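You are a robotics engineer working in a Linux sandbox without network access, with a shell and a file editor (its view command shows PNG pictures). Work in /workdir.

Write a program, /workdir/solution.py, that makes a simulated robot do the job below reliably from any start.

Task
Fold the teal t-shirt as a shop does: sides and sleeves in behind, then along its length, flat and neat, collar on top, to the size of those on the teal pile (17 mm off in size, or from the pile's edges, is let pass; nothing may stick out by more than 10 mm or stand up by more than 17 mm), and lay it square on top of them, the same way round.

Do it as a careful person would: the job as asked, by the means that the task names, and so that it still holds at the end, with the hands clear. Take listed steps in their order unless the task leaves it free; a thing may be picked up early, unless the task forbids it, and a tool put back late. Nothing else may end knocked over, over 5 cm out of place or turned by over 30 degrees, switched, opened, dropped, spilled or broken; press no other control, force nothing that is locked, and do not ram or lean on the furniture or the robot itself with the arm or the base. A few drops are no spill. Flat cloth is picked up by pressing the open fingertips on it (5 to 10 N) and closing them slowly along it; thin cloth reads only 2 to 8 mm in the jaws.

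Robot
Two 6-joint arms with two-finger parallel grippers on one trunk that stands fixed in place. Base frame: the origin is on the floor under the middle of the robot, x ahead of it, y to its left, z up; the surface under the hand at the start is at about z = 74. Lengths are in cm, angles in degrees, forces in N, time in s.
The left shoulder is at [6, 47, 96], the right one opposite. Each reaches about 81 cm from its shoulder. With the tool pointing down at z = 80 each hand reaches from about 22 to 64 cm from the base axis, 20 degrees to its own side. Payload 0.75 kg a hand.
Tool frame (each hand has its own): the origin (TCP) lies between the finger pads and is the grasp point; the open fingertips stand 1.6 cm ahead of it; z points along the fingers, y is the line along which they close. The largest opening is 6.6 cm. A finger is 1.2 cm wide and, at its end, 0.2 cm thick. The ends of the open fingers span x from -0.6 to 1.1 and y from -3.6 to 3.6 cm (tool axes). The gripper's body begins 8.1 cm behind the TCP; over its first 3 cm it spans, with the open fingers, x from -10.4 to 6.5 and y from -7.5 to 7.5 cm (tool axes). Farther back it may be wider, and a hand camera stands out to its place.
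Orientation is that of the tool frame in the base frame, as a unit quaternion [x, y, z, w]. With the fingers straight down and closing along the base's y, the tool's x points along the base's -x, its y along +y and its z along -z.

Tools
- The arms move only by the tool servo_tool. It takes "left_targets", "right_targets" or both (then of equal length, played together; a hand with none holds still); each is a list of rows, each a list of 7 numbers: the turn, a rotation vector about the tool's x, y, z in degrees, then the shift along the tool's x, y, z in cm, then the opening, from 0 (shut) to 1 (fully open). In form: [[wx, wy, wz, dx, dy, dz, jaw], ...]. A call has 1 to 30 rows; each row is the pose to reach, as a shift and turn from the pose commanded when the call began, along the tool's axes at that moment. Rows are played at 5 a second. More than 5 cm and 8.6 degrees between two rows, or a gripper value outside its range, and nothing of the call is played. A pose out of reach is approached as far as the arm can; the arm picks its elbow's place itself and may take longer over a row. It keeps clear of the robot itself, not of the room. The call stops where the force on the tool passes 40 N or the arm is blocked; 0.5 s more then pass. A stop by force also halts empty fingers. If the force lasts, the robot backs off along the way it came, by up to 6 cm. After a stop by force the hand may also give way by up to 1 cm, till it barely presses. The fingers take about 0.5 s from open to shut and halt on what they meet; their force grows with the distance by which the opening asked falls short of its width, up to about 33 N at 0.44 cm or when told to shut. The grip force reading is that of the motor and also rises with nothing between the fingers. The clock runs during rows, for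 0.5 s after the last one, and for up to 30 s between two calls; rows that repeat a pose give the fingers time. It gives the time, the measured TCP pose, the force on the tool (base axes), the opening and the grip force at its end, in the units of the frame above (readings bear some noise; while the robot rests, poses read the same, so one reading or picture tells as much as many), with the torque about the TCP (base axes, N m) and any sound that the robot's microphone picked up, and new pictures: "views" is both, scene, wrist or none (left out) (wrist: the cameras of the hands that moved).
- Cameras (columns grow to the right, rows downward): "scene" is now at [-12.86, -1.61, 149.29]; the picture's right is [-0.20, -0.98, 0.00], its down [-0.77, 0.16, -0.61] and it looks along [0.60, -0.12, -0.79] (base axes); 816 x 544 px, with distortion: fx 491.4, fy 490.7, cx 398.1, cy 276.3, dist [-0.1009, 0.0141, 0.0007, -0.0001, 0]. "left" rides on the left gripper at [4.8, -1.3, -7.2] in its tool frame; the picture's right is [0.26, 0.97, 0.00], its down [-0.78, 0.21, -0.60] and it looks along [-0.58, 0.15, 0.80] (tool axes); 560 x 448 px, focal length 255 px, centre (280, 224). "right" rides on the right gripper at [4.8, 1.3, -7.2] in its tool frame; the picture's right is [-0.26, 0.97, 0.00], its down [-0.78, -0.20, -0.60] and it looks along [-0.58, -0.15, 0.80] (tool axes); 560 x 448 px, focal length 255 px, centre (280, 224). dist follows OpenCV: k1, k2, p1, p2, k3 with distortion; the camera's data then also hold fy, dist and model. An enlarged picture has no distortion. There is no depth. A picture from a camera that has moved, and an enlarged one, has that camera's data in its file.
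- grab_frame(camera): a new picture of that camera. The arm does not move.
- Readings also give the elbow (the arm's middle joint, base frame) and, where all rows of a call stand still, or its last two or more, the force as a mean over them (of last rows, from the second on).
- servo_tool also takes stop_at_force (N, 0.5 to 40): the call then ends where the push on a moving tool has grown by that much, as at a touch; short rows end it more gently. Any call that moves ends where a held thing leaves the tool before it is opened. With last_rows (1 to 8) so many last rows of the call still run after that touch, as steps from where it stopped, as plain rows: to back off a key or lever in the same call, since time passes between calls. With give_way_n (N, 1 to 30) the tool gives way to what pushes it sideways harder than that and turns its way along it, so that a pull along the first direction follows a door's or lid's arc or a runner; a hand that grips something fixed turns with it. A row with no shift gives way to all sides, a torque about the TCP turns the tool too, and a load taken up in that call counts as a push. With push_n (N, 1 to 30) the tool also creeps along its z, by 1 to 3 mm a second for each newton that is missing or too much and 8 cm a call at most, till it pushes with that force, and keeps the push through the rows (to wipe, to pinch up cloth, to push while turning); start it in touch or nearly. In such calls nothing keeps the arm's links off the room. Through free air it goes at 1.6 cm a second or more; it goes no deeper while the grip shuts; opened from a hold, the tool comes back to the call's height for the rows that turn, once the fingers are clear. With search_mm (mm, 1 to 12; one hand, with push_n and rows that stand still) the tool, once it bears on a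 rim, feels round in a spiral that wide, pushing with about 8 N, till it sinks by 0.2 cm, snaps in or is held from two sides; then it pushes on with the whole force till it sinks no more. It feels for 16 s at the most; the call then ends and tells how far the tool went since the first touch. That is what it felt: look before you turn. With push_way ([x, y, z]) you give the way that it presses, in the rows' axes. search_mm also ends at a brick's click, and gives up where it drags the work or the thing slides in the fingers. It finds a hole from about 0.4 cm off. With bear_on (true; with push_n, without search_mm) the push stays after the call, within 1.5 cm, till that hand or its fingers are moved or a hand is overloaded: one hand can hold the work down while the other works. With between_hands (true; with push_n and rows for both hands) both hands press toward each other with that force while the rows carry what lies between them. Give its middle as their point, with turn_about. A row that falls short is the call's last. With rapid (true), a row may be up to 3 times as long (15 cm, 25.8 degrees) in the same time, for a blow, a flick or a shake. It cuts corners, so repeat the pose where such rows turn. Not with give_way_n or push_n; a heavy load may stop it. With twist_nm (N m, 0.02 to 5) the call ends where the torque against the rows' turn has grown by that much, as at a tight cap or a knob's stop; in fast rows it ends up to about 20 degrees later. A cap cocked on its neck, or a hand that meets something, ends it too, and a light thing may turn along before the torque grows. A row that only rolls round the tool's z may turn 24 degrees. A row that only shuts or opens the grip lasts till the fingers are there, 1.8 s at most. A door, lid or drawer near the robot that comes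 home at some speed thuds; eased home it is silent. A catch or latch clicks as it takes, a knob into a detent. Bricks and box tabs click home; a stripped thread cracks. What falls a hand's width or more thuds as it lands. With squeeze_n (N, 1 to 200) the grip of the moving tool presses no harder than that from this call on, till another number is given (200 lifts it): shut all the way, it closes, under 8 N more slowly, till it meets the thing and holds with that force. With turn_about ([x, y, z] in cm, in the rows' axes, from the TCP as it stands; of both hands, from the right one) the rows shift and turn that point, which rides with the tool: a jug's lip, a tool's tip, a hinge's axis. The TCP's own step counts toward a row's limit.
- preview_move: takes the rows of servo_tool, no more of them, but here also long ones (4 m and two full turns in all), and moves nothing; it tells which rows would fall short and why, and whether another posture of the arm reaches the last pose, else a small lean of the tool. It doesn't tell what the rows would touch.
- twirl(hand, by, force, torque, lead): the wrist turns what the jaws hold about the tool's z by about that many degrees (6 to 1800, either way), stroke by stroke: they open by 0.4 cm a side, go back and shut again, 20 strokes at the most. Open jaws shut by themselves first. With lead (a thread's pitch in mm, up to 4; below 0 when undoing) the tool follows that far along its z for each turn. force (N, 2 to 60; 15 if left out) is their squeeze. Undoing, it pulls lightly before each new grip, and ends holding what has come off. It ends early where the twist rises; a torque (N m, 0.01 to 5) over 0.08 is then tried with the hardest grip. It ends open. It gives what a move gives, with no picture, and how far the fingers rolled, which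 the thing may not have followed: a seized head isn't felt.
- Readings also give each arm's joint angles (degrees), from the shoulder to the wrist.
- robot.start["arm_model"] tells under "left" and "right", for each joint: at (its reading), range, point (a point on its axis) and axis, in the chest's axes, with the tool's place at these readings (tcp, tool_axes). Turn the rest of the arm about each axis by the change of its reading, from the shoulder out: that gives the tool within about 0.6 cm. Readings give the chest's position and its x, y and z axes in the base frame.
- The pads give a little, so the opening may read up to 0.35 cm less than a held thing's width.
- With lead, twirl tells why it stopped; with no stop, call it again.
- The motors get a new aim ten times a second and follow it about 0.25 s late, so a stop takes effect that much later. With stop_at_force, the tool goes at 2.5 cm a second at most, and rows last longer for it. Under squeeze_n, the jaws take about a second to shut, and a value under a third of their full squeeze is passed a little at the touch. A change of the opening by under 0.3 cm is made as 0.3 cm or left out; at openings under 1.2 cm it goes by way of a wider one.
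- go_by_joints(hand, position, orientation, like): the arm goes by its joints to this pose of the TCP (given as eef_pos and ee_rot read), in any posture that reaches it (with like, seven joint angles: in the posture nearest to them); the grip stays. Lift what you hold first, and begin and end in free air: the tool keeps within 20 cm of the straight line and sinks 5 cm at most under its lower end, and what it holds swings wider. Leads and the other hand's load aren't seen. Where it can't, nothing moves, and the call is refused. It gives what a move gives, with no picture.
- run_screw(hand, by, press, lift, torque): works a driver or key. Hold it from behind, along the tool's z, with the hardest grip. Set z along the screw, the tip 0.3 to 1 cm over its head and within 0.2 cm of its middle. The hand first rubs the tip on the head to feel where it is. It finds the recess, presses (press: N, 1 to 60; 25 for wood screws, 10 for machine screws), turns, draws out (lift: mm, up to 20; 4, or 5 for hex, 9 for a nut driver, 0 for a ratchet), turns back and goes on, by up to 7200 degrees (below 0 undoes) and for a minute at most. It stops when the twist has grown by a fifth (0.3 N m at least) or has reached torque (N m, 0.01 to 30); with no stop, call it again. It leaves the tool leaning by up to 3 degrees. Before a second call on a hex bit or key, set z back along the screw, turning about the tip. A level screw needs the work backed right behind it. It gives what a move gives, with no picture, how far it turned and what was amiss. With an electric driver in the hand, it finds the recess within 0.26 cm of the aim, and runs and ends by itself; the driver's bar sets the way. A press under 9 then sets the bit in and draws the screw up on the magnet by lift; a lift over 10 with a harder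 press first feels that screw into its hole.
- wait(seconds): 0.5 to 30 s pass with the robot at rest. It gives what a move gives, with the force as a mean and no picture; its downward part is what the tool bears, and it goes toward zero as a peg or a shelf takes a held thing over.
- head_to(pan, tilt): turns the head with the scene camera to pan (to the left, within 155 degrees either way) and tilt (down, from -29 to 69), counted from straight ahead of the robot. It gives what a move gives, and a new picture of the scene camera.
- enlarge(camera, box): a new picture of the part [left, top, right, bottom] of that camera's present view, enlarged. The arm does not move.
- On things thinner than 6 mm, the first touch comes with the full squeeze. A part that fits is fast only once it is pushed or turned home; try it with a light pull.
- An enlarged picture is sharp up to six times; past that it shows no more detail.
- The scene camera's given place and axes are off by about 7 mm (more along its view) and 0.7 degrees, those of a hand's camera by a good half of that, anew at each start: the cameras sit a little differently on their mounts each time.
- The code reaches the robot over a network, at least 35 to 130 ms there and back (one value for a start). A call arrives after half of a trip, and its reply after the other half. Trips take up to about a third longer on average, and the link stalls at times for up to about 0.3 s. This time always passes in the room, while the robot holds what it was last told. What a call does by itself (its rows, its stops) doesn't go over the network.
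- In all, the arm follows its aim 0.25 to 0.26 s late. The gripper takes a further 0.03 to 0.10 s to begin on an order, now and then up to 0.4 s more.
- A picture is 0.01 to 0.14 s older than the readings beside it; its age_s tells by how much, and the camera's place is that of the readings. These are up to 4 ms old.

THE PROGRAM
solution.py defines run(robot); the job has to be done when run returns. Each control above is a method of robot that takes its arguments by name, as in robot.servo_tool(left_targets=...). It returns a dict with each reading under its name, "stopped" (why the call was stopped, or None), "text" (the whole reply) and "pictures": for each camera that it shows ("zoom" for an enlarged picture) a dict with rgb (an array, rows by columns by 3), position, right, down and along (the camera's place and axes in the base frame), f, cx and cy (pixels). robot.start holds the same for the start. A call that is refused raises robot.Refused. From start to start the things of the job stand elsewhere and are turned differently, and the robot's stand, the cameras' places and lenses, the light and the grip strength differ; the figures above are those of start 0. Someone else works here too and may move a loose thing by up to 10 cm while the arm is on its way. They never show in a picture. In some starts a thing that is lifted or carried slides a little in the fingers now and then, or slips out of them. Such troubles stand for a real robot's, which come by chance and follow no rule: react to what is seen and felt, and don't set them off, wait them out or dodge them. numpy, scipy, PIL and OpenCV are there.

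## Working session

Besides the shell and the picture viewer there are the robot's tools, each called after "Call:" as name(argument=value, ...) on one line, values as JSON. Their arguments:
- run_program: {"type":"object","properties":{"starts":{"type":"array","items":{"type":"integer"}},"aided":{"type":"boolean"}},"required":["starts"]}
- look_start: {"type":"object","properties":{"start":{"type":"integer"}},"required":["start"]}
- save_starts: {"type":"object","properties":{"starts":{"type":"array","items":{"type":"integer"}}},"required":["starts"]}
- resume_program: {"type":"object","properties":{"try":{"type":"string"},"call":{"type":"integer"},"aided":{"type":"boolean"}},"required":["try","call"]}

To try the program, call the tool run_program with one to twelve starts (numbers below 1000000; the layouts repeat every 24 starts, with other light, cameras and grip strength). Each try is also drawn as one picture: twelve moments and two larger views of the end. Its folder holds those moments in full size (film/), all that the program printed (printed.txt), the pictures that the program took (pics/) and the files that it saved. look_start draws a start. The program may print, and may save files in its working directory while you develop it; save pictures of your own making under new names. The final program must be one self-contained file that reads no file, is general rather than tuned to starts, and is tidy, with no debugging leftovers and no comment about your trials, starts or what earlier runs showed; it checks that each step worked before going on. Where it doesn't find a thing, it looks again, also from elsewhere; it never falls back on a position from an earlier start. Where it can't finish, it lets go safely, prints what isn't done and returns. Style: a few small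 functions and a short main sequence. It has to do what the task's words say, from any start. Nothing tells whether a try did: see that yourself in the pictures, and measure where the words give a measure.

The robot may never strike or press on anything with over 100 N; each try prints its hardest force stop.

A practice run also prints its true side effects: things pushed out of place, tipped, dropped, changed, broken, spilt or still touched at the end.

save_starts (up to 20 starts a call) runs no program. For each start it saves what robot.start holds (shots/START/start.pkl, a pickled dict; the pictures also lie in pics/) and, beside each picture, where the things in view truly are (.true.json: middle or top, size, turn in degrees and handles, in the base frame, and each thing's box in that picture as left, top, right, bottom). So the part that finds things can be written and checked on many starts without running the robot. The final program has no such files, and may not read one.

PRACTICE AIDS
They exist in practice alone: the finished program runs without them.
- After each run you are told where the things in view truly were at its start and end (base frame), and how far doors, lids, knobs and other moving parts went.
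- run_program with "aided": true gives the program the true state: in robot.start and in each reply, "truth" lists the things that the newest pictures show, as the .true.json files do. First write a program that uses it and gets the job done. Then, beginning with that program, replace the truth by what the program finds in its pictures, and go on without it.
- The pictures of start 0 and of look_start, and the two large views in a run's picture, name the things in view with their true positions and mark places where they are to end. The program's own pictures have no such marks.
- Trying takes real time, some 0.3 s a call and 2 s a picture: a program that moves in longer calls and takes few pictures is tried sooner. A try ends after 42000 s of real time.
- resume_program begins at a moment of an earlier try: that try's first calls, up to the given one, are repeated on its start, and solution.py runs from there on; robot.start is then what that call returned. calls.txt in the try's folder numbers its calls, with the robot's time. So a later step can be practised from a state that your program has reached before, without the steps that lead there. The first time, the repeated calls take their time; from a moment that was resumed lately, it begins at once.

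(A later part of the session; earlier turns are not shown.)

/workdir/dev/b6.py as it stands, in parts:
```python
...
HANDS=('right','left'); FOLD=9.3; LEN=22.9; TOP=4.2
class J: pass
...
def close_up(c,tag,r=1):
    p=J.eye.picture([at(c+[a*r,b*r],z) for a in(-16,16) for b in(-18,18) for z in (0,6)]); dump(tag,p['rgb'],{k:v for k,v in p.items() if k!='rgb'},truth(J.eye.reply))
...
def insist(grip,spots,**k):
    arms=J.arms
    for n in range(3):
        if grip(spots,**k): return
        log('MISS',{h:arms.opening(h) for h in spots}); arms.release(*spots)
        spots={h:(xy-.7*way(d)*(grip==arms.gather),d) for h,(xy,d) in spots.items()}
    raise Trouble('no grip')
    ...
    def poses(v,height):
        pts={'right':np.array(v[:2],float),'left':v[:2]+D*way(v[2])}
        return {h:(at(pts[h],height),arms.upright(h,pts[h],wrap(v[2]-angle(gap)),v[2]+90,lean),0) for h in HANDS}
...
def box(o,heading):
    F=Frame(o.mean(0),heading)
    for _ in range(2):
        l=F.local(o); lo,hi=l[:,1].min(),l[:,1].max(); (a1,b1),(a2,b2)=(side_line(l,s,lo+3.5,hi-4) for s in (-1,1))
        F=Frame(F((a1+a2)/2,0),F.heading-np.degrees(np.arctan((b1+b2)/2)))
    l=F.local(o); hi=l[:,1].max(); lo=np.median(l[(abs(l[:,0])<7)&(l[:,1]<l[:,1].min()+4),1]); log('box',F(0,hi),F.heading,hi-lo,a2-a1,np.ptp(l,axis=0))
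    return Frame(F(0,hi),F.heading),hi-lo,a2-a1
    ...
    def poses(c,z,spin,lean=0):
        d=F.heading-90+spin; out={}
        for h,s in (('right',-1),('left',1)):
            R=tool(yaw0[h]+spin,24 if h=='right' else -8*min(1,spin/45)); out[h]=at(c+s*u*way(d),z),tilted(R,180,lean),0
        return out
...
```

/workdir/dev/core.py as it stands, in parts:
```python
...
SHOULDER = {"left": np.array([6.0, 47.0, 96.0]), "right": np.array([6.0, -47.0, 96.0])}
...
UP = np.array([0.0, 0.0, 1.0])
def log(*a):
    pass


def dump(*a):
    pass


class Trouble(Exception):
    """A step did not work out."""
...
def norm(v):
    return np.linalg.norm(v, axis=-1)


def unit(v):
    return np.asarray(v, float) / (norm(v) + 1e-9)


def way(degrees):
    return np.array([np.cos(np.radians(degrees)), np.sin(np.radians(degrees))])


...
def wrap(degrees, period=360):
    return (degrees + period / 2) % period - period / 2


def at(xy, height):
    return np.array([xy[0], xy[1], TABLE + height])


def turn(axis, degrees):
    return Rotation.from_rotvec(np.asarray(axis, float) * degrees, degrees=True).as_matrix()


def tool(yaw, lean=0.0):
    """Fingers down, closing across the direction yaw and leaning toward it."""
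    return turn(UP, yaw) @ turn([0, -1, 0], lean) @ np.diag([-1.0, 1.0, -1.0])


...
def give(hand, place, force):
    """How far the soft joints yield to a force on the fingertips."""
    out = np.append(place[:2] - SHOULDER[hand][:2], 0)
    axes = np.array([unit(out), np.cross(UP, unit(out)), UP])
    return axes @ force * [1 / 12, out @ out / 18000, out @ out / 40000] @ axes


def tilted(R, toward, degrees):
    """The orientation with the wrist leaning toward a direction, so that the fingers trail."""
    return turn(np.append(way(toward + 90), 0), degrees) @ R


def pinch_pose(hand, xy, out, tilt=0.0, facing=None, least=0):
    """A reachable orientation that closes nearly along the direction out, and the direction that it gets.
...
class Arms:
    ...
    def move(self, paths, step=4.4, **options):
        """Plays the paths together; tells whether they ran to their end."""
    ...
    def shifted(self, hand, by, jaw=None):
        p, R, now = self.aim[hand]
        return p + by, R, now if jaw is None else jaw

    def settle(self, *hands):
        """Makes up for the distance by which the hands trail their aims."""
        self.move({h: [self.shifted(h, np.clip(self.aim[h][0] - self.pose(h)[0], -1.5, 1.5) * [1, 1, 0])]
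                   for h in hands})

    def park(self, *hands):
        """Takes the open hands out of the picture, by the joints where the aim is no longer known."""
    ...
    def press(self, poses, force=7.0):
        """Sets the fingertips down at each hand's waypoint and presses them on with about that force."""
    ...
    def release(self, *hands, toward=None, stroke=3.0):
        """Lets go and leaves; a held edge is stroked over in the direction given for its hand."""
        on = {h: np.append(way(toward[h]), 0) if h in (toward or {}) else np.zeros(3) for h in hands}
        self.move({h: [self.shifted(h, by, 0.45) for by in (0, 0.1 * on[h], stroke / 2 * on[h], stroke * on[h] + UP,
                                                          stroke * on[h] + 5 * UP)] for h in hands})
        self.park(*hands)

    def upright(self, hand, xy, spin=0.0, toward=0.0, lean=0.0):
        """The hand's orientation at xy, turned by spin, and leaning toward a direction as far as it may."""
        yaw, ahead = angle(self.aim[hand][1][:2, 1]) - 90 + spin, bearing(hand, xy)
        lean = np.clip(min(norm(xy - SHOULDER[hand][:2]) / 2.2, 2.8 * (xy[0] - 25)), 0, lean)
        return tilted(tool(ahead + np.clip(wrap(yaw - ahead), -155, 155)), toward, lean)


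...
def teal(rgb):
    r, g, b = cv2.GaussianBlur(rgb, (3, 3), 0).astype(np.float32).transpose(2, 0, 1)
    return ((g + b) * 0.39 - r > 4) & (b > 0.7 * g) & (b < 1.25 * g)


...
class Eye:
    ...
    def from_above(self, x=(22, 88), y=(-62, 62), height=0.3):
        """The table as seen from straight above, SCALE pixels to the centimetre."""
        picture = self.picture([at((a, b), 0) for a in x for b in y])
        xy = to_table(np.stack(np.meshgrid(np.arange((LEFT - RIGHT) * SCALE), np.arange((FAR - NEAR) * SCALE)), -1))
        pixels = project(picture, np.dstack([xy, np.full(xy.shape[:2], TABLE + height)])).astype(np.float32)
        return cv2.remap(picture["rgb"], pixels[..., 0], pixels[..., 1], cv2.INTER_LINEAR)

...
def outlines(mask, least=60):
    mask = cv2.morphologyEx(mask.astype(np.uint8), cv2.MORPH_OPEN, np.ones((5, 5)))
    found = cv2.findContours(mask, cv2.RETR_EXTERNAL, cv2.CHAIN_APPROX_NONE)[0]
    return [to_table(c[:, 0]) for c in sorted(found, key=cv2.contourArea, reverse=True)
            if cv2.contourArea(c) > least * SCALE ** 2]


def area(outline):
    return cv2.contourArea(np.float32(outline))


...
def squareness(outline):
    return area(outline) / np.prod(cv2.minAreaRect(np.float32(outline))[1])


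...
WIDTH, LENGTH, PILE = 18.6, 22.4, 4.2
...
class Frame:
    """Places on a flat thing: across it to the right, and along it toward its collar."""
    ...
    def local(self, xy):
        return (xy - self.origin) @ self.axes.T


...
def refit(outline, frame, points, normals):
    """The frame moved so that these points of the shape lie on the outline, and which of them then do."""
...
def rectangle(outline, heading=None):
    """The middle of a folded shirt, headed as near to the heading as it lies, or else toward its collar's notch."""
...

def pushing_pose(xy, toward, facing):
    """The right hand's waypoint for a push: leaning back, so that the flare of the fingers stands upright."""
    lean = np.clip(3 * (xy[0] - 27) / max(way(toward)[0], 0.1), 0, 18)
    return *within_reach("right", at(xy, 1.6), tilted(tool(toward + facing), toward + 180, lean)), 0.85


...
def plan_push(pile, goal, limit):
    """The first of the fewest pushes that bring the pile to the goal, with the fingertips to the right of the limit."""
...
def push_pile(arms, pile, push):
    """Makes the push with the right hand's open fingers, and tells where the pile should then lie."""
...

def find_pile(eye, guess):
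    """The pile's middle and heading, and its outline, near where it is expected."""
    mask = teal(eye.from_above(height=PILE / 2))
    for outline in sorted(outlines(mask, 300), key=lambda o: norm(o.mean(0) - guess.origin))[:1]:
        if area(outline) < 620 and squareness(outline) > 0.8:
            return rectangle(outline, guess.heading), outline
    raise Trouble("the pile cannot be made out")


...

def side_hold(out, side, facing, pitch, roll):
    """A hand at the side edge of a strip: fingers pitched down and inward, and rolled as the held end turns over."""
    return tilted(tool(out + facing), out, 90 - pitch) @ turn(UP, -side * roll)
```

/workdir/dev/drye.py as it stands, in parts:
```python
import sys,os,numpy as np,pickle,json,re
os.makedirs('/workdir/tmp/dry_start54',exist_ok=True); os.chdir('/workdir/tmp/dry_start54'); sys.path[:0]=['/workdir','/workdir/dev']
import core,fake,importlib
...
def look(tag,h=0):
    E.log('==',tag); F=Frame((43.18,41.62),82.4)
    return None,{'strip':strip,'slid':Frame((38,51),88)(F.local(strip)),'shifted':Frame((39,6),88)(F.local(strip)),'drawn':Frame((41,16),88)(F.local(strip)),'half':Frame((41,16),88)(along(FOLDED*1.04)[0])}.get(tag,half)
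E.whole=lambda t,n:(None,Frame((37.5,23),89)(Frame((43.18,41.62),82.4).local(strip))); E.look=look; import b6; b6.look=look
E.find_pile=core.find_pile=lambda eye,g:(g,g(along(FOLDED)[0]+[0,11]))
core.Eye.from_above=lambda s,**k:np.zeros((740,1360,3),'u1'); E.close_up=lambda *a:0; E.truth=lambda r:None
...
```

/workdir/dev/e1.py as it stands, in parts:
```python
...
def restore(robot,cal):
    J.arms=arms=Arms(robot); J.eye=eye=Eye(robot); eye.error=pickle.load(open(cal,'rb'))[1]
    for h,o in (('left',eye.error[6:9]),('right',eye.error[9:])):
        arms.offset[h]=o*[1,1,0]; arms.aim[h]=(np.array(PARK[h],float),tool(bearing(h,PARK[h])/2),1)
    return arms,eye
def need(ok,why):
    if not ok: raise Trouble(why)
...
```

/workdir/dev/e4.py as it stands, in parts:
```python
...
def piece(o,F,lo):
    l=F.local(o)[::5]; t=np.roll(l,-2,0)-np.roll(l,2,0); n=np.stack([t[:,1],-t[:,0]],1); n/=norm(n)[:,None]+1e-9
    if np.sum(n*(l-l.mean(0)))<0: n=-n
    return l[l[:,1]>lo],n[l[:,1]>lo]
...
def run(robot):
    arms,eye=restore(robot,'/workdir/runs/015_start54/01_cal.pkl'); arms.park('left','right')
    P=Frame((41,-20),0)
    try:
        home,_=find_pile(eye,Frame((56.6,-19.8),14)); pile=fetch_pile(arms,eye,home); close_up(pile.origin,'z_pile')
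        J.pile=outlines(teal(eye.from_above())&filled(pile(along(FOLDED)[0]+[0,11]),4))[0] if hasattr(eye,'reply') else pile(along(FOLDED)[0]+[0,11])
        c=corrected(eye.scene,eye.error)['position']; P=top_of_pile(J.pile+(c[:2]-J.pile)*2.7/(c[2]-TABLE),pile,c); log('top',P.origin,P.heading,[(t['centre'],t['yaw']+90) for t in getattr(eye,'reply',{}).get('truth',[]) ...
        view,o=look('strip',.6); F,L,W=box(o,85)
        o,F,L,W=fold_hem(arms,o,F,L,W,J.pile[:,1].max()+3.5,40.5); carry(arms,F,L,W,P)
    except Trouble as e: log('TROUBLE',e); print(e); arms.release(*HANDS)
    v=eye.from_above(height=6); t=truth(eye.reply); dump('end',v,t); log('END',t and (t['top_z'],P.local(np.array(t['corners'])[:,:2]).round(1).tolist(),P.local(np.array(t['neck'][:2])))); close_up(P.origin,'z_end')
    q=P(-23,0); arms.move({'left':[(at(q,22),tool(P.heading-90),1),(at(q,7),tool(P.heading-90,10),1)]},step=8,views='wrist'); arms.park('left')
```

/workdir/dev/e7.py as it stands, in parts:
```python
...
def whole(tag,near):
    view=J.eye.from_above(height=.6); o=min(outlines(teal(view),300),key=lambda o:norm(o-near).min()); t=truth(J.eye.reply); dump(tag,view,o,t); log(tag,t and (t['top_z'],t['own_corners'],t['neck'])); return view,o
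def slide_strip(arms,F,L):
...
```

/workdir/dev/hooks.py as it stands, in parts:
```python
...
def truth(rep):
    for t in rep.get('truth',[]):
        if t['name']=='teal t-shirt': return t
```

```bash
cd /workdir; cp dev/core.py dev/core_e7.py
python3 - <<'E'
import re
s=open('dev/core.py').read()
s=s.replace('''        self.move({h: [self.shifted(h, np.clip(self.aim[h][0] - self.pose(h)[0], -1.5, 1.5) * [1, 1, 0])]
                   for h in hands})''','''        self.move({h: [self.shifted(h, np.clip(self.aim[h][0] - self.pose(h)[0], -1.5, 1.5))] for h in hands})''')
s=s.replace('''def pushing_pose(xy, toward, facing):
    """The right hand's waypoint for a push: leaning back, so that the flare of the fingers stands upright."""
    lean = np.clip(3 * (xy[0] - 27) / max(way(toward)[0], 0.1), 0, 18)''','''def pushing_pose(xy, toward, facing):
    """The right hand's waypoint for a push: leaning back, so that the flare of the fingers clears the top."""
    lean = np.clip(3 * (xy[0] - 27) / max(way(toward)[0], 0.1), 0, 22)''')
a=s.index('def find_pile'); b=s.index('def side_hold')
s=s[:a]+'''def find_pile(eye, guess, height=PILE):
    """The pile's middle and heading, and its outline, near where it is expected."""
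    mask = teal(eye.from_above(height=height / 2))
    for outline in sorted(outlines(mask, 300), key=lambda o: norm(o.mean(0) - guess.origin))[:1]:
        if area(outline) < 700 and squareness(outline) > 0.78:
            return rectangle(outline, guess.heading), outline
    raise Trouble("the pile cannot be made out")


def slide_pile(arms, eye, pile, goal, slack, limit, height=PILE):
    """Pushes the pile to the goal."""
    for _ in range(12):
        pile, _ = find_pile(eye, pile, height)
        log("pile", pile.origin, pile.heading)
        if norm(pile.origin - goal.origin) < slack and abs(pile.heading - goal.heading) < 3 * slack:
            return pile
        push = plan_push(pile, goal, limit)
        pile = push_pile(arms, pile, push)
        log("expect", pile.origin, pile.heading, push)
    raise Trouble("the pile does not go to its place")


'''+s[b:]
open('dev/core.py','w').write(s)
E
cat > dev/e8.py <<'E'
import sys; sys.path.insert(0,'/workdir/dev')
from e1 import *
from e4 import piece
SIDE={'left':1,'right':-1}; STATION=Frame((38.2,-9),-90); NAT={'left':-90,'right':-90}
def whole(tag,near):
    view=J.eye.from_above(height=.6); o=min(outlines(teal(view),200),key=lambda o:norm(o-near).min()); t=truth(J.eye.reply); dump(tag,view,o,t); log(tag,t and (t['top_z'],t['own_corners'],t['neck'])); return view,o
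def slide_strip(arms,F,L,G):
    spots={'left':(0,-3.6),'right':(0,5-L)}; poses={}
    for h,uv in spots.items():
        R,_=pinch_pose(h,max(F(uv),G(uv),key=lambda p:norm(p-SHOULDER[h][:2])),F.heading-90); poses[h]=at(F(uv),.25+1.1*norm(R[:2,2])),R,.5
    arms.press(poses,7); by={h:np.append(G(uv)-F(uv),0) for h,uv in spots.items()}
    lag={h:give(h,poses[h][0],5*unit(by[h]))+np.append(.2*s*way(G.heading),0) for h,s in SIDE.items()}
    arms.move({h:[(arms.aim[h][0]+by[h]+lag[h],turn(UP,G.heading-F.heading)@poses[h][1],.5)] for h in SIDE},step=2)
    arms.move({h:[arms.shifted(h,by)for by in(2*UP-lag[h],7*UP-lag[h])] for h in SIDE}); arms.park(*SIDE)
def reach_of(l,side,v): return np.median([max(side*l[abs(l[:,1]-d)<.6,0],default=0) for d in v])
def take_sides(arms,F,edges,v,**k):
    insist(arms.gather,{h:(F(s*(edges[h]-2.7),v[h]),F.heading-90*s) for h,s in SIDE.items()},facing=NAT,lean=16,**k)
    log('held at',{h:F.local(arms.pose(h)[0][:2]) for h in SIDE},edges,v)
def play(arms,keys,**k): need(arms.move({h:[p[h] for p in keys] for h in SIDE},**k) and all(map(arms.holds,SIDE)),'move')
def hem_on_pile(arms,o,F,L,P):
    l=F.local(o); edges={h:reach_of(l,s,-L+np.arange(2,6)) for h,s in SIDE.items()}; v=2.6-L
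    take_sides(arms,F,edges,dict.fromkeys(SIDE,v),tilt=-1); R0={h:arms.aim[h][1] for h in SIDE}
    def pose(G,z,pitch=10): return {h:(at(G(s*(edges[h]-2.3),0),z),tilted(turn(UP,wrap(G.heading-F.heading))@R0[h],G.heading-90*s,pitch),0) for h,s in SIDE.items()}
    B=P.heading+180; end=L-2*11.3-11.4+(-1.5)+0-2.6; end=L-35.6-2.6
    play(arms,[pose(Frame(F(0,v-2),F.heading),PILE+5),pose(Frame(P(0,-10),B),PILE+6),pose(Frame(P(0,end-9),B),PILE+4.5)],step=2.6,views='both')
    _,o=whole('mid',P(0,-30)); l=Frame(P.origin,B).local(o); rows=np.arange(24,33); e=(reach_of(l,1,rows)-reach_of(l,-1,rows))/2; twist=np.clip(np.degrees(e/(28+end-9)),-6,6); log('tail',e,reach_of(l,1,rows)+reach_of(l,-1,rows),twist,l[:,1].max())
    play(arms,[pose(Frame(P(0,end-5),B+twist),PILE+3.2),pose(Frame(P(0,end),B+twist),PILE+1.6)],step=2.2,views='both'); arms.settle(*SIDE)
    arms.release(*SIDE,toward={h:B-90*s for h,s in SIDE.items()},stroke=3)
def collar_over(arms,G,W,P,v=6):
    u=W/2-2.3; take_sides(arms,G,dict.fromkeys(SIDE,W/2),dict.fromkeys(SIDE,-v),tilt=-1,floor=.2); B=P.heading+180; end=11.6-v
    def pose(d,z,pitch,rolls): return {h:(at(P(-s*u,d),z),side_hold(B-90*s,s,NAT[h],pitch,rolls[s<0]),0) for h,s in SIDE.items()}
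    play(arms,[pose(-25,10.5,75,(20,20)),pose(-18,18,62,(65,65)),pose(-10.4,20,58,(100,100))],step=2.6,views='both')
    play(arms,[pose(-2.5,16.5,62,(135,135)),pose(end-2,10,70,(170,160)),pose(end,PILE+2.4,74,(180,168))],step=2.4,views='both'); arms.settle(*SIDE)
    arms.release(*SIDE,toward={h:B-90*s for h,s in SIDE.items()},stroke=3)
def report(tag,eye,P):
    v=eye.from_above(height=6); t=truth(eye.reply); dump(tag,v,t,P.origin,P.heading); log(tag,t and (t['top_z'],P.local(np.array(t['corners'])[:,:2]).round(1).tolist(),P.local(np.array(t['neck'][:2])),P.local(np.array(t['own_corners'])[:,:2]).round(1).tolist())); close_up(P.origin,'z_'+tag,.9)
    log([(t['centre'],t['yaw']+90) for t in eye.reply.get('truth',[]) if 'folded' in t['name']])
def run(robot):
    arms,eye=restore(robot,'/workdir/runs/015_start54/01_cal.pkl'); arms.park('left','right'); P=STATION
    try:
        home,J.pile=find_pile(eye,Frame((56.6,-19.8),14)); view,o=look('strip',.6); F,L,W=box(o,85)
        slide_strip(arms,F,L,Frame(P(0,-16.5-L),90)); view,o=look('slid',.6); F,L,W=box(o,88); close_up(F(0,-20),'z_slid',1.2); shape=piece(o,F,-11)
        P=slide_pile(arms,eye,home,P,1.4,1); close_up(P.origin,'z_pile'); log([(t['centre'],t['yaw']+90) for t in getattr(eye,'reply',{}).get('truth',[]) if 'folded' in t['name']])
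        hem_on_pile(arms,o,F,L,P); view,o=whole('drawn',P.origin); close_up(P(0,-10),'z_drawn',1.2)
        G=Frame(P(0,9.5-L+1.5),P.heading+180); l=G.local(o); c=l[abs(l[:,0])<8,1].max(); G2,on=refit(o,Frame(G(0,c),G.heading),*shape); log('collar',c,G.local(G2.origin),G2.heading-G.heading,on.mean())
        collar_over(arms,G2,W-.3,P); report('laid',eye,P)
        q=P(0,-25); arms.move({'left':[(at(q,22),tool(P.heading),1),(at(q,7),tool(P.heading,10),1)]},step=8,views='wrist'); arms.park('left')
        P=slide_pile(arms,eye,P,home,2.8,20,6.6)
    except Trouble as e: log('TROUBLE',e); print(e); arms.release(*HANDS)
    report('end',eye,P)
E
sed -i "s/E.find_pile=core.find_pile=lambda eye,g:/E.find_pile=core.find_pile=lambda eye,g,h=0:/; s/'slid':Frame((38,51),88)/'slid':Frame((38.2,50.5),90)/; s/Frame((37.5,23),89)/Frame((38.2,31 if t=='mid' else 23),90)/" dev/drye.py; python3 dev/drye.py e8
```

```text
'Eye' object has no attribute 'reply'
  t=1.1 | l [24. 64. 38.] lean0 T[ 0.02 -0.01 -0.01] o6.60 | r [ 24. -64.  38.] lean0 T[0.02 0.   0.  ] o6.60 
[0] == strip
[0] box [43.18 41.62] 82.375295298559 42.83220202960817 19.06035930420003 [20.8  43.49]
  t=4.2 | l [42.7 38.   8.3] lean0 T[ 0.02 -0.01 -0.01] o3.30 | r [38.2  4.1  8.8] lean28 T[0.02 0.   0.  ] o3.30 
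  t=5.3 | l [42.7 38.   2.1] lean0 T[ 0.02 -0.01 -0.01] o3.30 | r [38.2  4.1  2.6] lean28 T[0.02 0.   0.  ] o3.30 
  t=6.2 | l [42.9 38.4  0. ] lean0 T[ 0.02 -0.01 -0.01] o3.30 | r [38.   3.9  0.1] lean28 T[0.02 0.   0.  ] o3.30 
  t=7.9 | l [38.2 47.6  0. ] lean0 T[ 0.02 -0.01 -0.01] o3.30 | r [37.8 12.7  0.1] lean28 T[0.02 0.   0.  ] o3.30 
  t=9.0 | l [38.4 47.1  7. ] lean0 T[ 0.02 -0.01 -0.01] o3.30 | r [38.  12.3  7.1] lean28 T[0.02 0.   0.  ] o3.30 
  t=12.1 | l [24. 64. 38.] lean0 T[ 0.02 -0.01 -0.01] o6.60 | r [ 24. -64.  38.] lean0 T[0.02 0.   0.  ] o6.60 
[0] == slid
[0] box [38.2 50.5] 89.97524761860844 42.832198428799714 19.060057800579756 [20.8  43.49]
[0] pile [ 56.6 -19.8] 14
  t=15.0 | r [57.  -6.5  7.6] lean26 T[0.02 0.   0.  ] o5.61 
  t=18.1 | r [ 59.9 -24.7   1.6] lean18 T[0.02 0.   0.  ] o5.61 
  t=18.8 | r [ 60.2 -22.3   1.6] lean18 T[0.02 0.   0.  ] o5.61 
  t=21.5 | r [ 24. -64.  38.] lean0 T[0.02 0.   0.  ] o6.60 
[1] expect [ 54.91 -33.9 ] -8.400000000000002 [270.    14.     0.17  -1.6 ]
[1] pile [ 54.91 -33.9 ] -8.400000000000002
  t=23.6 | r [ 68.9 -39.9   7.6] lean15 T[0.02 0.   0.  ] o5.61 
  t=27.3 | r [ 41.5 -35.1   1.6] lean22 T[0.02 0.   0.  ] o5.61 
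  t=28.0 | r [ 42.5 -37.4   1.6] lean22 T[0.02 0.   0.  ] o5.61 
  t=29.9 | r [ 24. -64.  38.] lean0 T[0.02 0.   0.  ] o6.60 
[1] expect [ 40.74 -22.79] -67.8 [180.   18.    0.   -3.3]
[1] pile [ 40.74 -22.79] -67.8
  t=33.0 | r [ 44.5 -37.1   7.6] lean22 T[0.02 0.   0.  ] o5.61 
  t=36.5 | r [ 36.1 -20.7   1.6] lean22 T[0.02 0.   0.  ] o5.61 
  t=37.2 | r [ 36.1 -23.2   1.6] lean22 T[0.02 0.   0.  ] o5.61 
  t=39.9 | r [ 24. -64.  38.] lean0 T[0.02 0.   0.  ] o6.60 
[1] expect [38.07 -9.05] -90.2 [180.   14.    0.   -1.6]
[1] pile [38.07 -9.05] -90.2
[1] []
  t=43.0 | l [46.7 10.3  8.6] lean16 T[ 0.02 -0.01 -0.01] o4.80 | r [30.  10.3  8.6] lean16 T[0.02 0.   0.  ] o4.80 
  t=44.1 | l [46.7 10.3  2.4] lean16 T[ 0.02 -0.01 -0.01] o4.80 | r [30.  10.3  2.4] lean16 T[0.02 0.   0.  ] o4.80 
  t=45.0 | l [46.9 10.6  0.1] lean16 T[ 0.02 -0.01 -0.01] o4.80 | r [29.8 10.1 -0. ] lean16 T[0.02 0.   0.  ] o4.80 
  t=46.3 | l [44.3 10.5  0.1] lean16 T[ 0.02 -0.01 -0.01] o0.30 | r [32.7  9.9 -0.1] lean16 T[0.02 0.   0.  ] o0.30 
  t=47.2 | l [44.3 10.3  3. ] lean16 T[ 0.02 -0.01 -0.01] o0.30 | r [32.4 10.3  3. ] lean16 T[0.02 0.   0.  ] o0.30 
[1] held at {'left': array([  5.92, -40.59]), 'right': array([ -5.66, -40.02])} {'left': np.float64(8.835540415996881), 'right': np.float64(8.524103827154082)} {'left': np.float64(-40.232198
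  t=49.5 | l [44.6 -4.7  8.7] lean24 T[ 0.02 -0.01 -0.01] o0.30 | r [31.9 -4.7  8.7] lean18 T[0.02 0.   0.  ] o0.30 
[1] tail 0.07102357333294762 19.75075064485061 0.17219519420404952 40.03070930869414
  t=51.0 | l [ 44.6 -13.7   5.8] lean41 T[ 0.02 -0.01 -0.01] o0.30 | r [ 31.8 -13.7   5.8] lean18 T[0.02 0.   0.  ] o0.30 
  t=51.7 | l [ 44.8 -13.3   5.8] lean41 T[ 0.02 -0.01 -0.01] o0.30 | r [ 31.7 -13.9   5.8] lean18 T[0.02 0.   0.  ] o0.30 
  t=53.2 | l [ 47.8 -13.3  10.8] lean46 T[ 0.02 -0.01 -0.01] o2.97 | r [ 28.7 -13.9  10.8] lean18 T[0.02 0.   0.  ] o2.97 
  t=56.3 | l [24. 64. 38.] lean0 T[ 0.02 -0.01 -0.01] o6.60 | r [ 24. -64.  38.] lean0 T[0.02 0.   0.  ] o6.60 
[2] collar 0.1985596186321036 [0.02 0.27] 0.1455114388447214 1.0
  t=59.6 | l [47.3 17.   8.8] lean16 T[ 0.02 -0.01 -0.01] o4.80 | r [29.1 17.2  9.1] lean30 T[0.02 0.   0.  ] o4.80 
  t=60.7 | l [47.3 17.   2.6] lean16 T[ 0.02 -0.01 -0.01] o4.80 | r [29.1 17.2  2.9] lean30 T[0.02 0.   0.  ] o4.80 
  t=61.6 | l [47.5 17.4  0.4] lean16 T[ 0.02 -0.01 -0.01] o4.80 | r [29.  17.   0.3] lean30 T[0.02 0.   0.  ] o4.80 
  t=62.9 | l [44.9 17.3  0.4] lean16 T[ 0.02 -0.01 -0.01] o0.30 | r [32.1 16.6  0.2] lean31 T[0.02 0.   0.  ] o0.30 
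  t=63.8 | l [44.9 17.   3.2] lean16 T[ 0.02 -0.01 -0.01] o0.30 | r [31.5 17.1  3.2] lean31 T[0.02 0.   0.  ] o0.30 
[2] held at {'left': array([ 6.46, -6.36]), 'right': array([-6.52, -5.79])} {'left': np.float64(9.380028900289878), 'right': np.float64(9.380028900289878)} {'left': -6, 'right': -6}
  t=67.9 | l [45.2  1.3 20. ] lean28 T[ 0.02 -0.01 -0.01] o0.30 | r [31.   1.4 20. ] lean32 T[0.02 0.   0.  ] o0.30 
  t=70.8 | l [ 45.1 -14.7   6.6] lean44 T[ 0.02 -0.01 -0.01] o0.30 | r [ 31.  -14.6   6.6] lean16 T[0.02 0.   0.  ] o0.30 
  t=71.5 | l [ 45.3 -14.3   6.6] lean44 T[ 0.02 -0.01 -0.01] o0.30 | r [ 30.8 -14.8   6.6] lean16 T[0.02 0.   0.  ] o0.30 
  t=73.0 | l [ 48.3 -14.3  11.6] lean50 T[ 0.02 -0.01 -0.01] o2.97 | r [ 27.8 -14.8  11.6] lean16 T[0.02 0.   0.  ] o2.97 
  t=75.7 | l [24. 64. 38.] lean0 T[ 0.02 -0.01 -0.01] o6.60 | r [ 24. -64.  38.] lean0 T[0.02 0.   0.  ] o6.60 
```

```bash
cd /workdir; cp dev/e8.py solution.py
```

```text
(no output)
```

Call:
resume_program(try="015_start54", call=91, aided=true)

```text
start 54: the program ran to its end; ended at 247 s after 47 calls; force stops 0; side effects: te pile was pushed out of place; picture: runs/024_start54/film.png
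truly, at the start (base frame, cm): teal t-shirt middle [46.8, 10.2, 76.2], its own corners (two of the hem, then the upper outer ends) [[41.3, 9.3, 74.3], [47.3, 10.6, 74.2], [48.3, 3.3, 74.1], [45.7, 22.4, 74.2]], the middle of its top edge [52.2, 12.3, 74.2], 22% lying open; folded teal t-shirt middle [56.6, -19.7, 77.1], turned -76.0 degrees; folded teal t-shirt middle [57.6, -18.5, 75.0], turned -79.0 degrees
truly, at the end (base frame, cm): teal t-shirt middle [37.9, 29.5, 74.8], its own corners (two of the hem, then the upper outer ends) [[43.0, 7.0, 75.5], [35.4, 8.1, 75.0], [41.3, 38.2, 74.6], [35.7, 39.2, 76.2]], the middle of its top edge [38.6, 49.7, 74.4], 54% lying open
the pile is out of reach
```

```bash
cd /workdir; cat runs/024*/log.txt | cut -c1-250; ls runs/024*
```

```text
  t=173.9 | l [24. 64. 38.] e[-0.1 -0.  -0.2] lean0 F[0 0 0] T[-0.16  0.06 -0.01] o6.60 g0 | r [ 24. -64.  38.] e[-0.2  0.  -0.3] lean0 F[-1  1  0] T[0.09 0.1  0.01] o6.60 g0
[12] PILE MOVED [ 1.69 -0.51]
[12] dump 01_strip
[12] strip area 787 top_z 76.9
[12] edge -1 [-9.2 -9.3 -9.4 -9.6 -9.9 -9.9 -9.8 -9.6 -9.4 -9.4 -9.3 -9.2 -9.2]
[12] edge 1 [ 8.   8.3  8.4  8.5  9.1  9.5  9.6  9.9  9.9 10.4 10.5 10.4 11.6]
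[12] edge -1 [ -8.5  -8.7  -8.9  -9.3  -9.7  -9.8  -9.8  -9.7  -9.7  -9.9  -9.8  -9.9 -10. ]
[12] edge 1 [ 8.8  9.   8.9  8.9  9.3  9.6  9.6  9.7  9.6  9.9  9.9  9.7 10.7]
[12] box [43.23 41.6 ] 82.29184709693352 42.826640005090496 19.05754820353254 [20.79 43.5 ]
  t=178.2 | l [42.7 38.   8.3] e[0.1 0.1 0.3] lean0 F[1 0 2] T[0.04 0.08 0.  ] o3.30 g0 | r [38.2  4.1  8.8] e[-0.1 -0.4 -0.8] lean28 F[-3 -4  0] T[-0.1   0.07  0.01] o3.30 g0
  t=179.4 | l [42.7 38.   2.1] e[-0.  -0.1  0.2] lean0 F[1 0 3] T[0.01 0.17 0.02] o3.30 g0 | r [38.2  4.1  2.6] e[ 0.1 -0.1 -0.4] lean28 F[2 1 2] T[-0.07  0.1   0.02] o3.30 g0
  t=180.5 | l [42.8 38.1 -0.2] e[-0.  -0.2  0.3] lean0 F[ 0  0 11] T[0.12 0.28 0.03] o3.31 g0 | r [38.1  4.3  0.5] e[ 0.2 -0.2  0.4] lean28 F[1 0 7] T[-0.11  0.1   0.06] o3.30 g0
  t=182.3 | l [38.  47.4 -0.2] e[ 0.8 -0.3  0.3] lean0 F[ 6 -4 17] T[0.06 0.44 0.02] o3.28 g0 | r [37.8 13.   0.5] e[ 0.3 -0.1  0.4] lean29 F[ -4 -10   9] T[ 0.04  0.04 -0.01] o3.30 g0
  t=183.5 | l [38.2 46.8  6.8] e[-0.8  0.1 -1.4] lean0 F[-1  0 -4] T[-0.01 -0.16  0.04] o3.30 g0 | r [38.1 12.6  7.5] e[-0.8 -0.9 -4.5] lean29 F[ 0  0 -3] T[ 0.08 -0.05 -0.06] o3.30 g0
  t=186.8 | l [24. 64. 38.] e[ 0.  -0.2 -0.8] lean0 F[-1 -1 -3] T[ 0.13 -0.11  0.01] o6.60 g0 | r [ 24. -64.  38.] e[-0.1  0.5 -0.8] lean0 F[-4  0 -4] T[-0.03 -0.11  0.02] o6.60 g0
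[123] dump 02_slid
[123] slid area 791 top_z 76.9
[123] edge -1 [-8.5 -8.7 -9.  -9.5 -9.8 -9.8 -9.8 -9.8 -9.7 -9.8 -9.8 -9.9]
[123] edge 1 [9.3 9.3 9.1 9.  9.3 9.5 9.5 9.5 9.5 9.7 9.7 9.6]
[123] edge -1 [-8.6 -8.8 -9.1 -9.5 -9.8 -9.8 -9.8 -9.7 -9.6 -9.6 -9.6 -9.7 -9.8]
[123] edge 1 [ 9.3  9.3  9.1  9.   9.3  9.5  9.6  9.6  9.6  9.8  9.8  9.8 10.8]
[123] box [38.89 50.24] 88.28088251502895 43.00376954293745 19.058849474095954 [20.59 43.52]
[125] dump 03_z_slid
[127] pile [ 56.83 -19.6 ] 12.942625999450684
  t=190.9 | r [57.4 -6.3  7.6] e[-1.3 -0.5 -0.9] lean26 F[-4 -5  0] T[-0.09  0.07 -0.03] o5.60 g0
  t=193.2 | r [ 60.1 -21.2   1.6] e[-0.3  0.3 -0.5] lean18 F[-6 -2  5] T[-0.02 -0.25  0.08] o5.62 g0
  t=194.1 | r [ 60.3 -18.7   1.6] e[-0.1 -1.5 -0.8] lean19 F[-4 -5  7] T[-0.18  0.32  0.09] o5.62 g0
  t=197.2 | r [ 24. -64.  38.] e[-0.1  0.3 -0.5] lean0 F[-1  2 -3] T[-0.12 -0.07 -0.03] o6.60 g0
[151] expect [ 55.75 -30.7 ] -4.657374000549318 [270.    11.     0.17  -1.6 ]
[153] pile [ 57.89 -31.92] 1.767827033996582
  t=200.4 | r [ 56.4 -44.8   7.6] e[ 0.2  0.  -0.3] lean22 F[1 0 2] T[-0.01  0.08  0.08] o5.60 g0
  t=203.1 | r [ 54.8 -32.7   1.6] e[-0.  -1.3 -1.2] lean22 F[ 4 -6  6] T[-0.38 -0.16 -0.21] o5.62 g0
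  t=203.9 | r [ 54.2 -35.1   1.6] e[-0.5  0.7 -1.1] lean22 F[7 4 0] T[-0.05 -0.07  0.11] o5.63 g1
  t=206.7 | r [ 24. -64.  38.] e[ 0.1  0.3 -0.4] lean0 F[-2  2 -3] T[-0.03 -0.12  0.01] o6.60 g0
[175] expect [ 58.63 -23.45] -11.83217296600342 [90.   8.5  0.  -1.6]
[177] pile [ 58.46 -25.27] -11.309913635253913
  t=209.5 | r [ 72.1 -32.    7.6] e[-0.8  0.1 -1.2] lean27 F[-11  -2   1] T[-0.02  0.07  0.  ] o5.60 g0
  t=214.1 | r [ 40.1 -19.7   1.6] e[-0.2 -0.7 -1.4] lean22 F[ 6 -2  2] T[-0.09 -0.18 -0.11] o5.62 g0
  t=214.9 | r [ 40.2 -22.2   1.6] e[-0.6  0.  -1.4] lean22 F[ 4  3 -2] T[ 0.   -0.11  0.02] o5.60 g0
  t=217.2 | r [ 24. -64.  38.] e[ 0.3  0.7 -0.5] lean0 F[-3  3 -4] T[ 0.01 -0.12  0.04] o6.60 g0
[210] expect [43.45 -7.84] -87.20991363525391 [180.   23.    0.   -3.3]
[212] pile [41.42 -7.22] -74.1342887878418
  t=220.1 | r [54.4 -5.9  7.6] e[ 0.3 -0.5 -0.6] lean16 F[-9 -7  1] T[-0.05  0.04  0.  ] o5.60 g0
  t=222.4 | r [ 47.5 -10.3   1.6] e[-0.1 -0.1 -0.5] lean15 F[2 1 2] T[ 0.02 -0.11  0.01] o5.60 g0
  t=223.2 | r [ 50.  -10.2   1.6] e[-0.6 -0.3 -0.7] lean13 F[-6 -4  2] T[-0.07  0.09  0.05] o5.60 g0
  t=225.7 | r [ 24. -64.  38.] e[ 0.2  0.3 -1. ] lean0 F[-3  1 -3] T[-0.03 -0.13  0.  ] o6.60 g0
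[230] expect [37.59 -8.54] -87.3342887878418 [270.     4.    -0.17  -3.3 ]
[231] pile [37.49 -6.87] -93.81407165527345
  t=228.4 | r [50.5 -4.2  7.6] e[-0.1 -0.9 -1. ] lean18 F[-7 -6  1] T[-0.06  0.07  0.03] o5.60 g0
  t=230.7 | r [45.9 -3.7  1.6] e[-0.  -0.6 -0.9] lean15 F[-6 -6  3] T[ 0.05 -0.1  -0.05] o5.60 g0
  t=231.5 | r [48.4 -3.8  1.6] e[-0.4 -0.4 -0.8] lean16 F[-6 -6  1] T[-0.04  0.15  0.01] o5.60 g0
  t=234.2 | r [ 24. -64.  38.] e[0.1 0.4 0.2] lean0 F[-2  2 -3] T[ 0.01 -0.1  -0.01] o6.60 g0
[252] expect [35.98 -7.05] -91.41407165527345 [270.     1.5   -0.17   1.6 ]
[254] pile [35.64 -6.7 ] -92.7524948120117
  t=237.0 | r [48.6 -3.7  7.6] e[-0.5  0.1 -0.7] lean17 F[-8 -7  1] T[-0.05  0.08  0.  ] o5.60 g0
  t=239.3 | r [44.  -3.4  1.6] e[ 0.  -0.4 -0.8] lean16 F[-3 -3  0] T[ 0.08 -0.08 -0.04] o5.60 g0
  t=240.1 | r [46.5 -3.4  1.6] e[-0.6 -0.3 -0.9] lean15 F[-5 -4  1] T[-0.1  0.1  0. ] o5.60 g0
  t=242.7 | r [ 24. -64.  38.] e[-0.   0.4 -0.4] lean0 F[-3  2 -4] T[-0.01 -0.13  0.02] o6.60 g0
[277] expect [34.14 -6.91] -90.3524948120117 [270.     1.5   -0.17   1.6 ]
[279] pile [33.87 -6.69] -92.80637359619142
[279] TROUBLE the pile is out of reach
  t=244.9 | r [ 24. -64.  43.] e[-0.2  0.  -0.3] lean0 F[-3  2 -4] T[-0.06 -0.05 -0.04] o3.00 g0 | l [24. 64. 43.] e[-0.1 -0.3 -0.5] lean0 F[-2 -3 -4] T[ 0.05 -0.09 -0.03] o3.00 g0
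  t=246.6 | r [ 24. -64.  38.] e[ 0.2 -0.4 -0.5] lean0 F[ 4 -4  3] T[0.07 0.02 0.01] o6.60 g0 | l [24. 64. 38.] e[ 0.5  0.2 -0.6] lean0 F[4 3 3] T[-0.13  0.07  0.01] o6.60 g0
[288] dump 04_end
[288] end (76.9, [[8.8, -16.1], [-7.7, -15.5], [-10.3, -55.2], [9.2, -57.9]], array([ -0.4, -58.7]), [[-4.8, -16.0], [2.8, -17.1], [-3.1, -47.2], [2.5, -48.2]])
[289] dump 05_z_end
[289] []
01_strip.pkl
01_strip.png
02_slid.pkl
02_slid.png
03_z_slid.pkl
03_z_slid.png
04_end.pkl
04_end.png
05_z_end.pkl
05_z_end.png
calls.txt
film
film.png
log.txt
pics
printed.txt
solution.py
```

View /workdir/runs/024_start54/film.png

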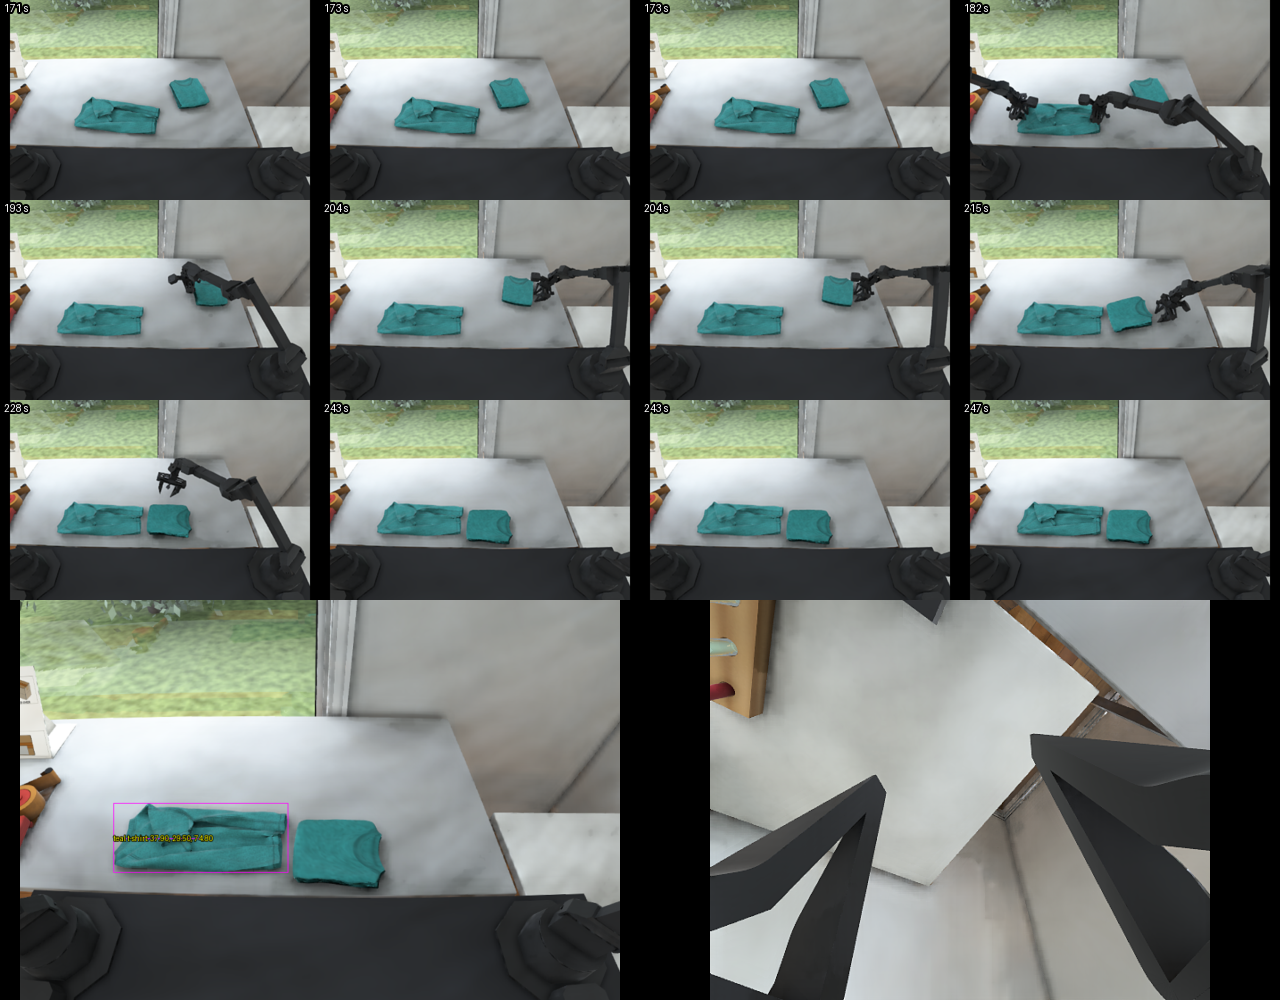

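```bash
cd /workdir; ls runs | tr '\n' ' '; for d in runs/016* runs/017*; do echo $d; cat $d/printed.txt | cut -c1-400 | tail -12; grep -v "^  t=" $d/log.txt | cut -c1-300 | tail -20; done; python3 - <<'E'
import pickle
s=pickle.load(open('/workdir/shots/6/start.pkl','rb'))
import json,glob
for t in json.load(open(sorted(glob.glob('/workdir/shots/6/pics/*scene.true.json'))[0])): print(t if not isinstance(t,str) else t)
E
```

```text
002_start1 004_start0 005_start0 005_start24 005_start48 005_start72 006_start0 006_start1 006_start10 006_start11 006_start16 006_start17 006_start2 006_start3 006_start4 006_start5 006_start7 006_start8 007_start0 007_start1 007_start10 007_start11 007_start2 007_start3 007_start4 007_start5 007_start6 007_start7 007_start8 007_start9 008_start3 009_start4 010_start24 010_start25 010_start26 010_start27 010_start28 010_start29 010_start30 010_start31 010_start32 010_start33 010_start34 010_start35 011_start0 012_start0 013_start36 013_start37 013_start38 013_start39 013_start40 013_start41 013_start42 013_start43 013_start44 013_start45 013_start46 013_start47 014_start0 015_start50 015_start51 015_start52 015_start53 015_start54 015_start55 015_start56 015_start57 015_start58 015_start59 015_start60 015_start61 016_start0 017_start0 018_start54 019_start54 020_start54 021_start54 022_start54 023_start54 024_start54 runs/016_start0
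Traceback (most recent call last):
  File "solution.py", line 10, in run
    ts=show(robot,'start'); log(ts[-1]); t=ts[-1]; c=np.array(t['centre'][:2]); h=t['yaw']+90
                                ~~^^^^
IndexError: list index out of range
[13] start []
runs/017_start0
[12] {'name': 'folded teal t-shirt', 'centre': [39.9, -35.2, 77.1], 'size': [18.9, 22.9, 2.1], 'yaw': -103.0, 'tilt': 0, 'foot_top_z': [76.1, 78.2]}
[13] start [] ['teal t-shirt', 'brown carton right bottom flap', 'brown carton right wall', 'brown carton back bottom flap']
[13] dump 01_start
[39] pushed [([38.5, -45.1, 75.0], -107.0), ([37.3, -45.4, 77.1], -105.0)] ['teal t-shirt', 'folded teal t-shirt', 'brown carton right bottom flap', 'folded teal t-shirt', 'brown carton right wall']
[39] dump 02_pushed
[73] pushed [] ['teal t-shirt', 'brown carton right bottom flap', 'brown carton right wall']
[73] dump 03_pushed
time_s
things
```

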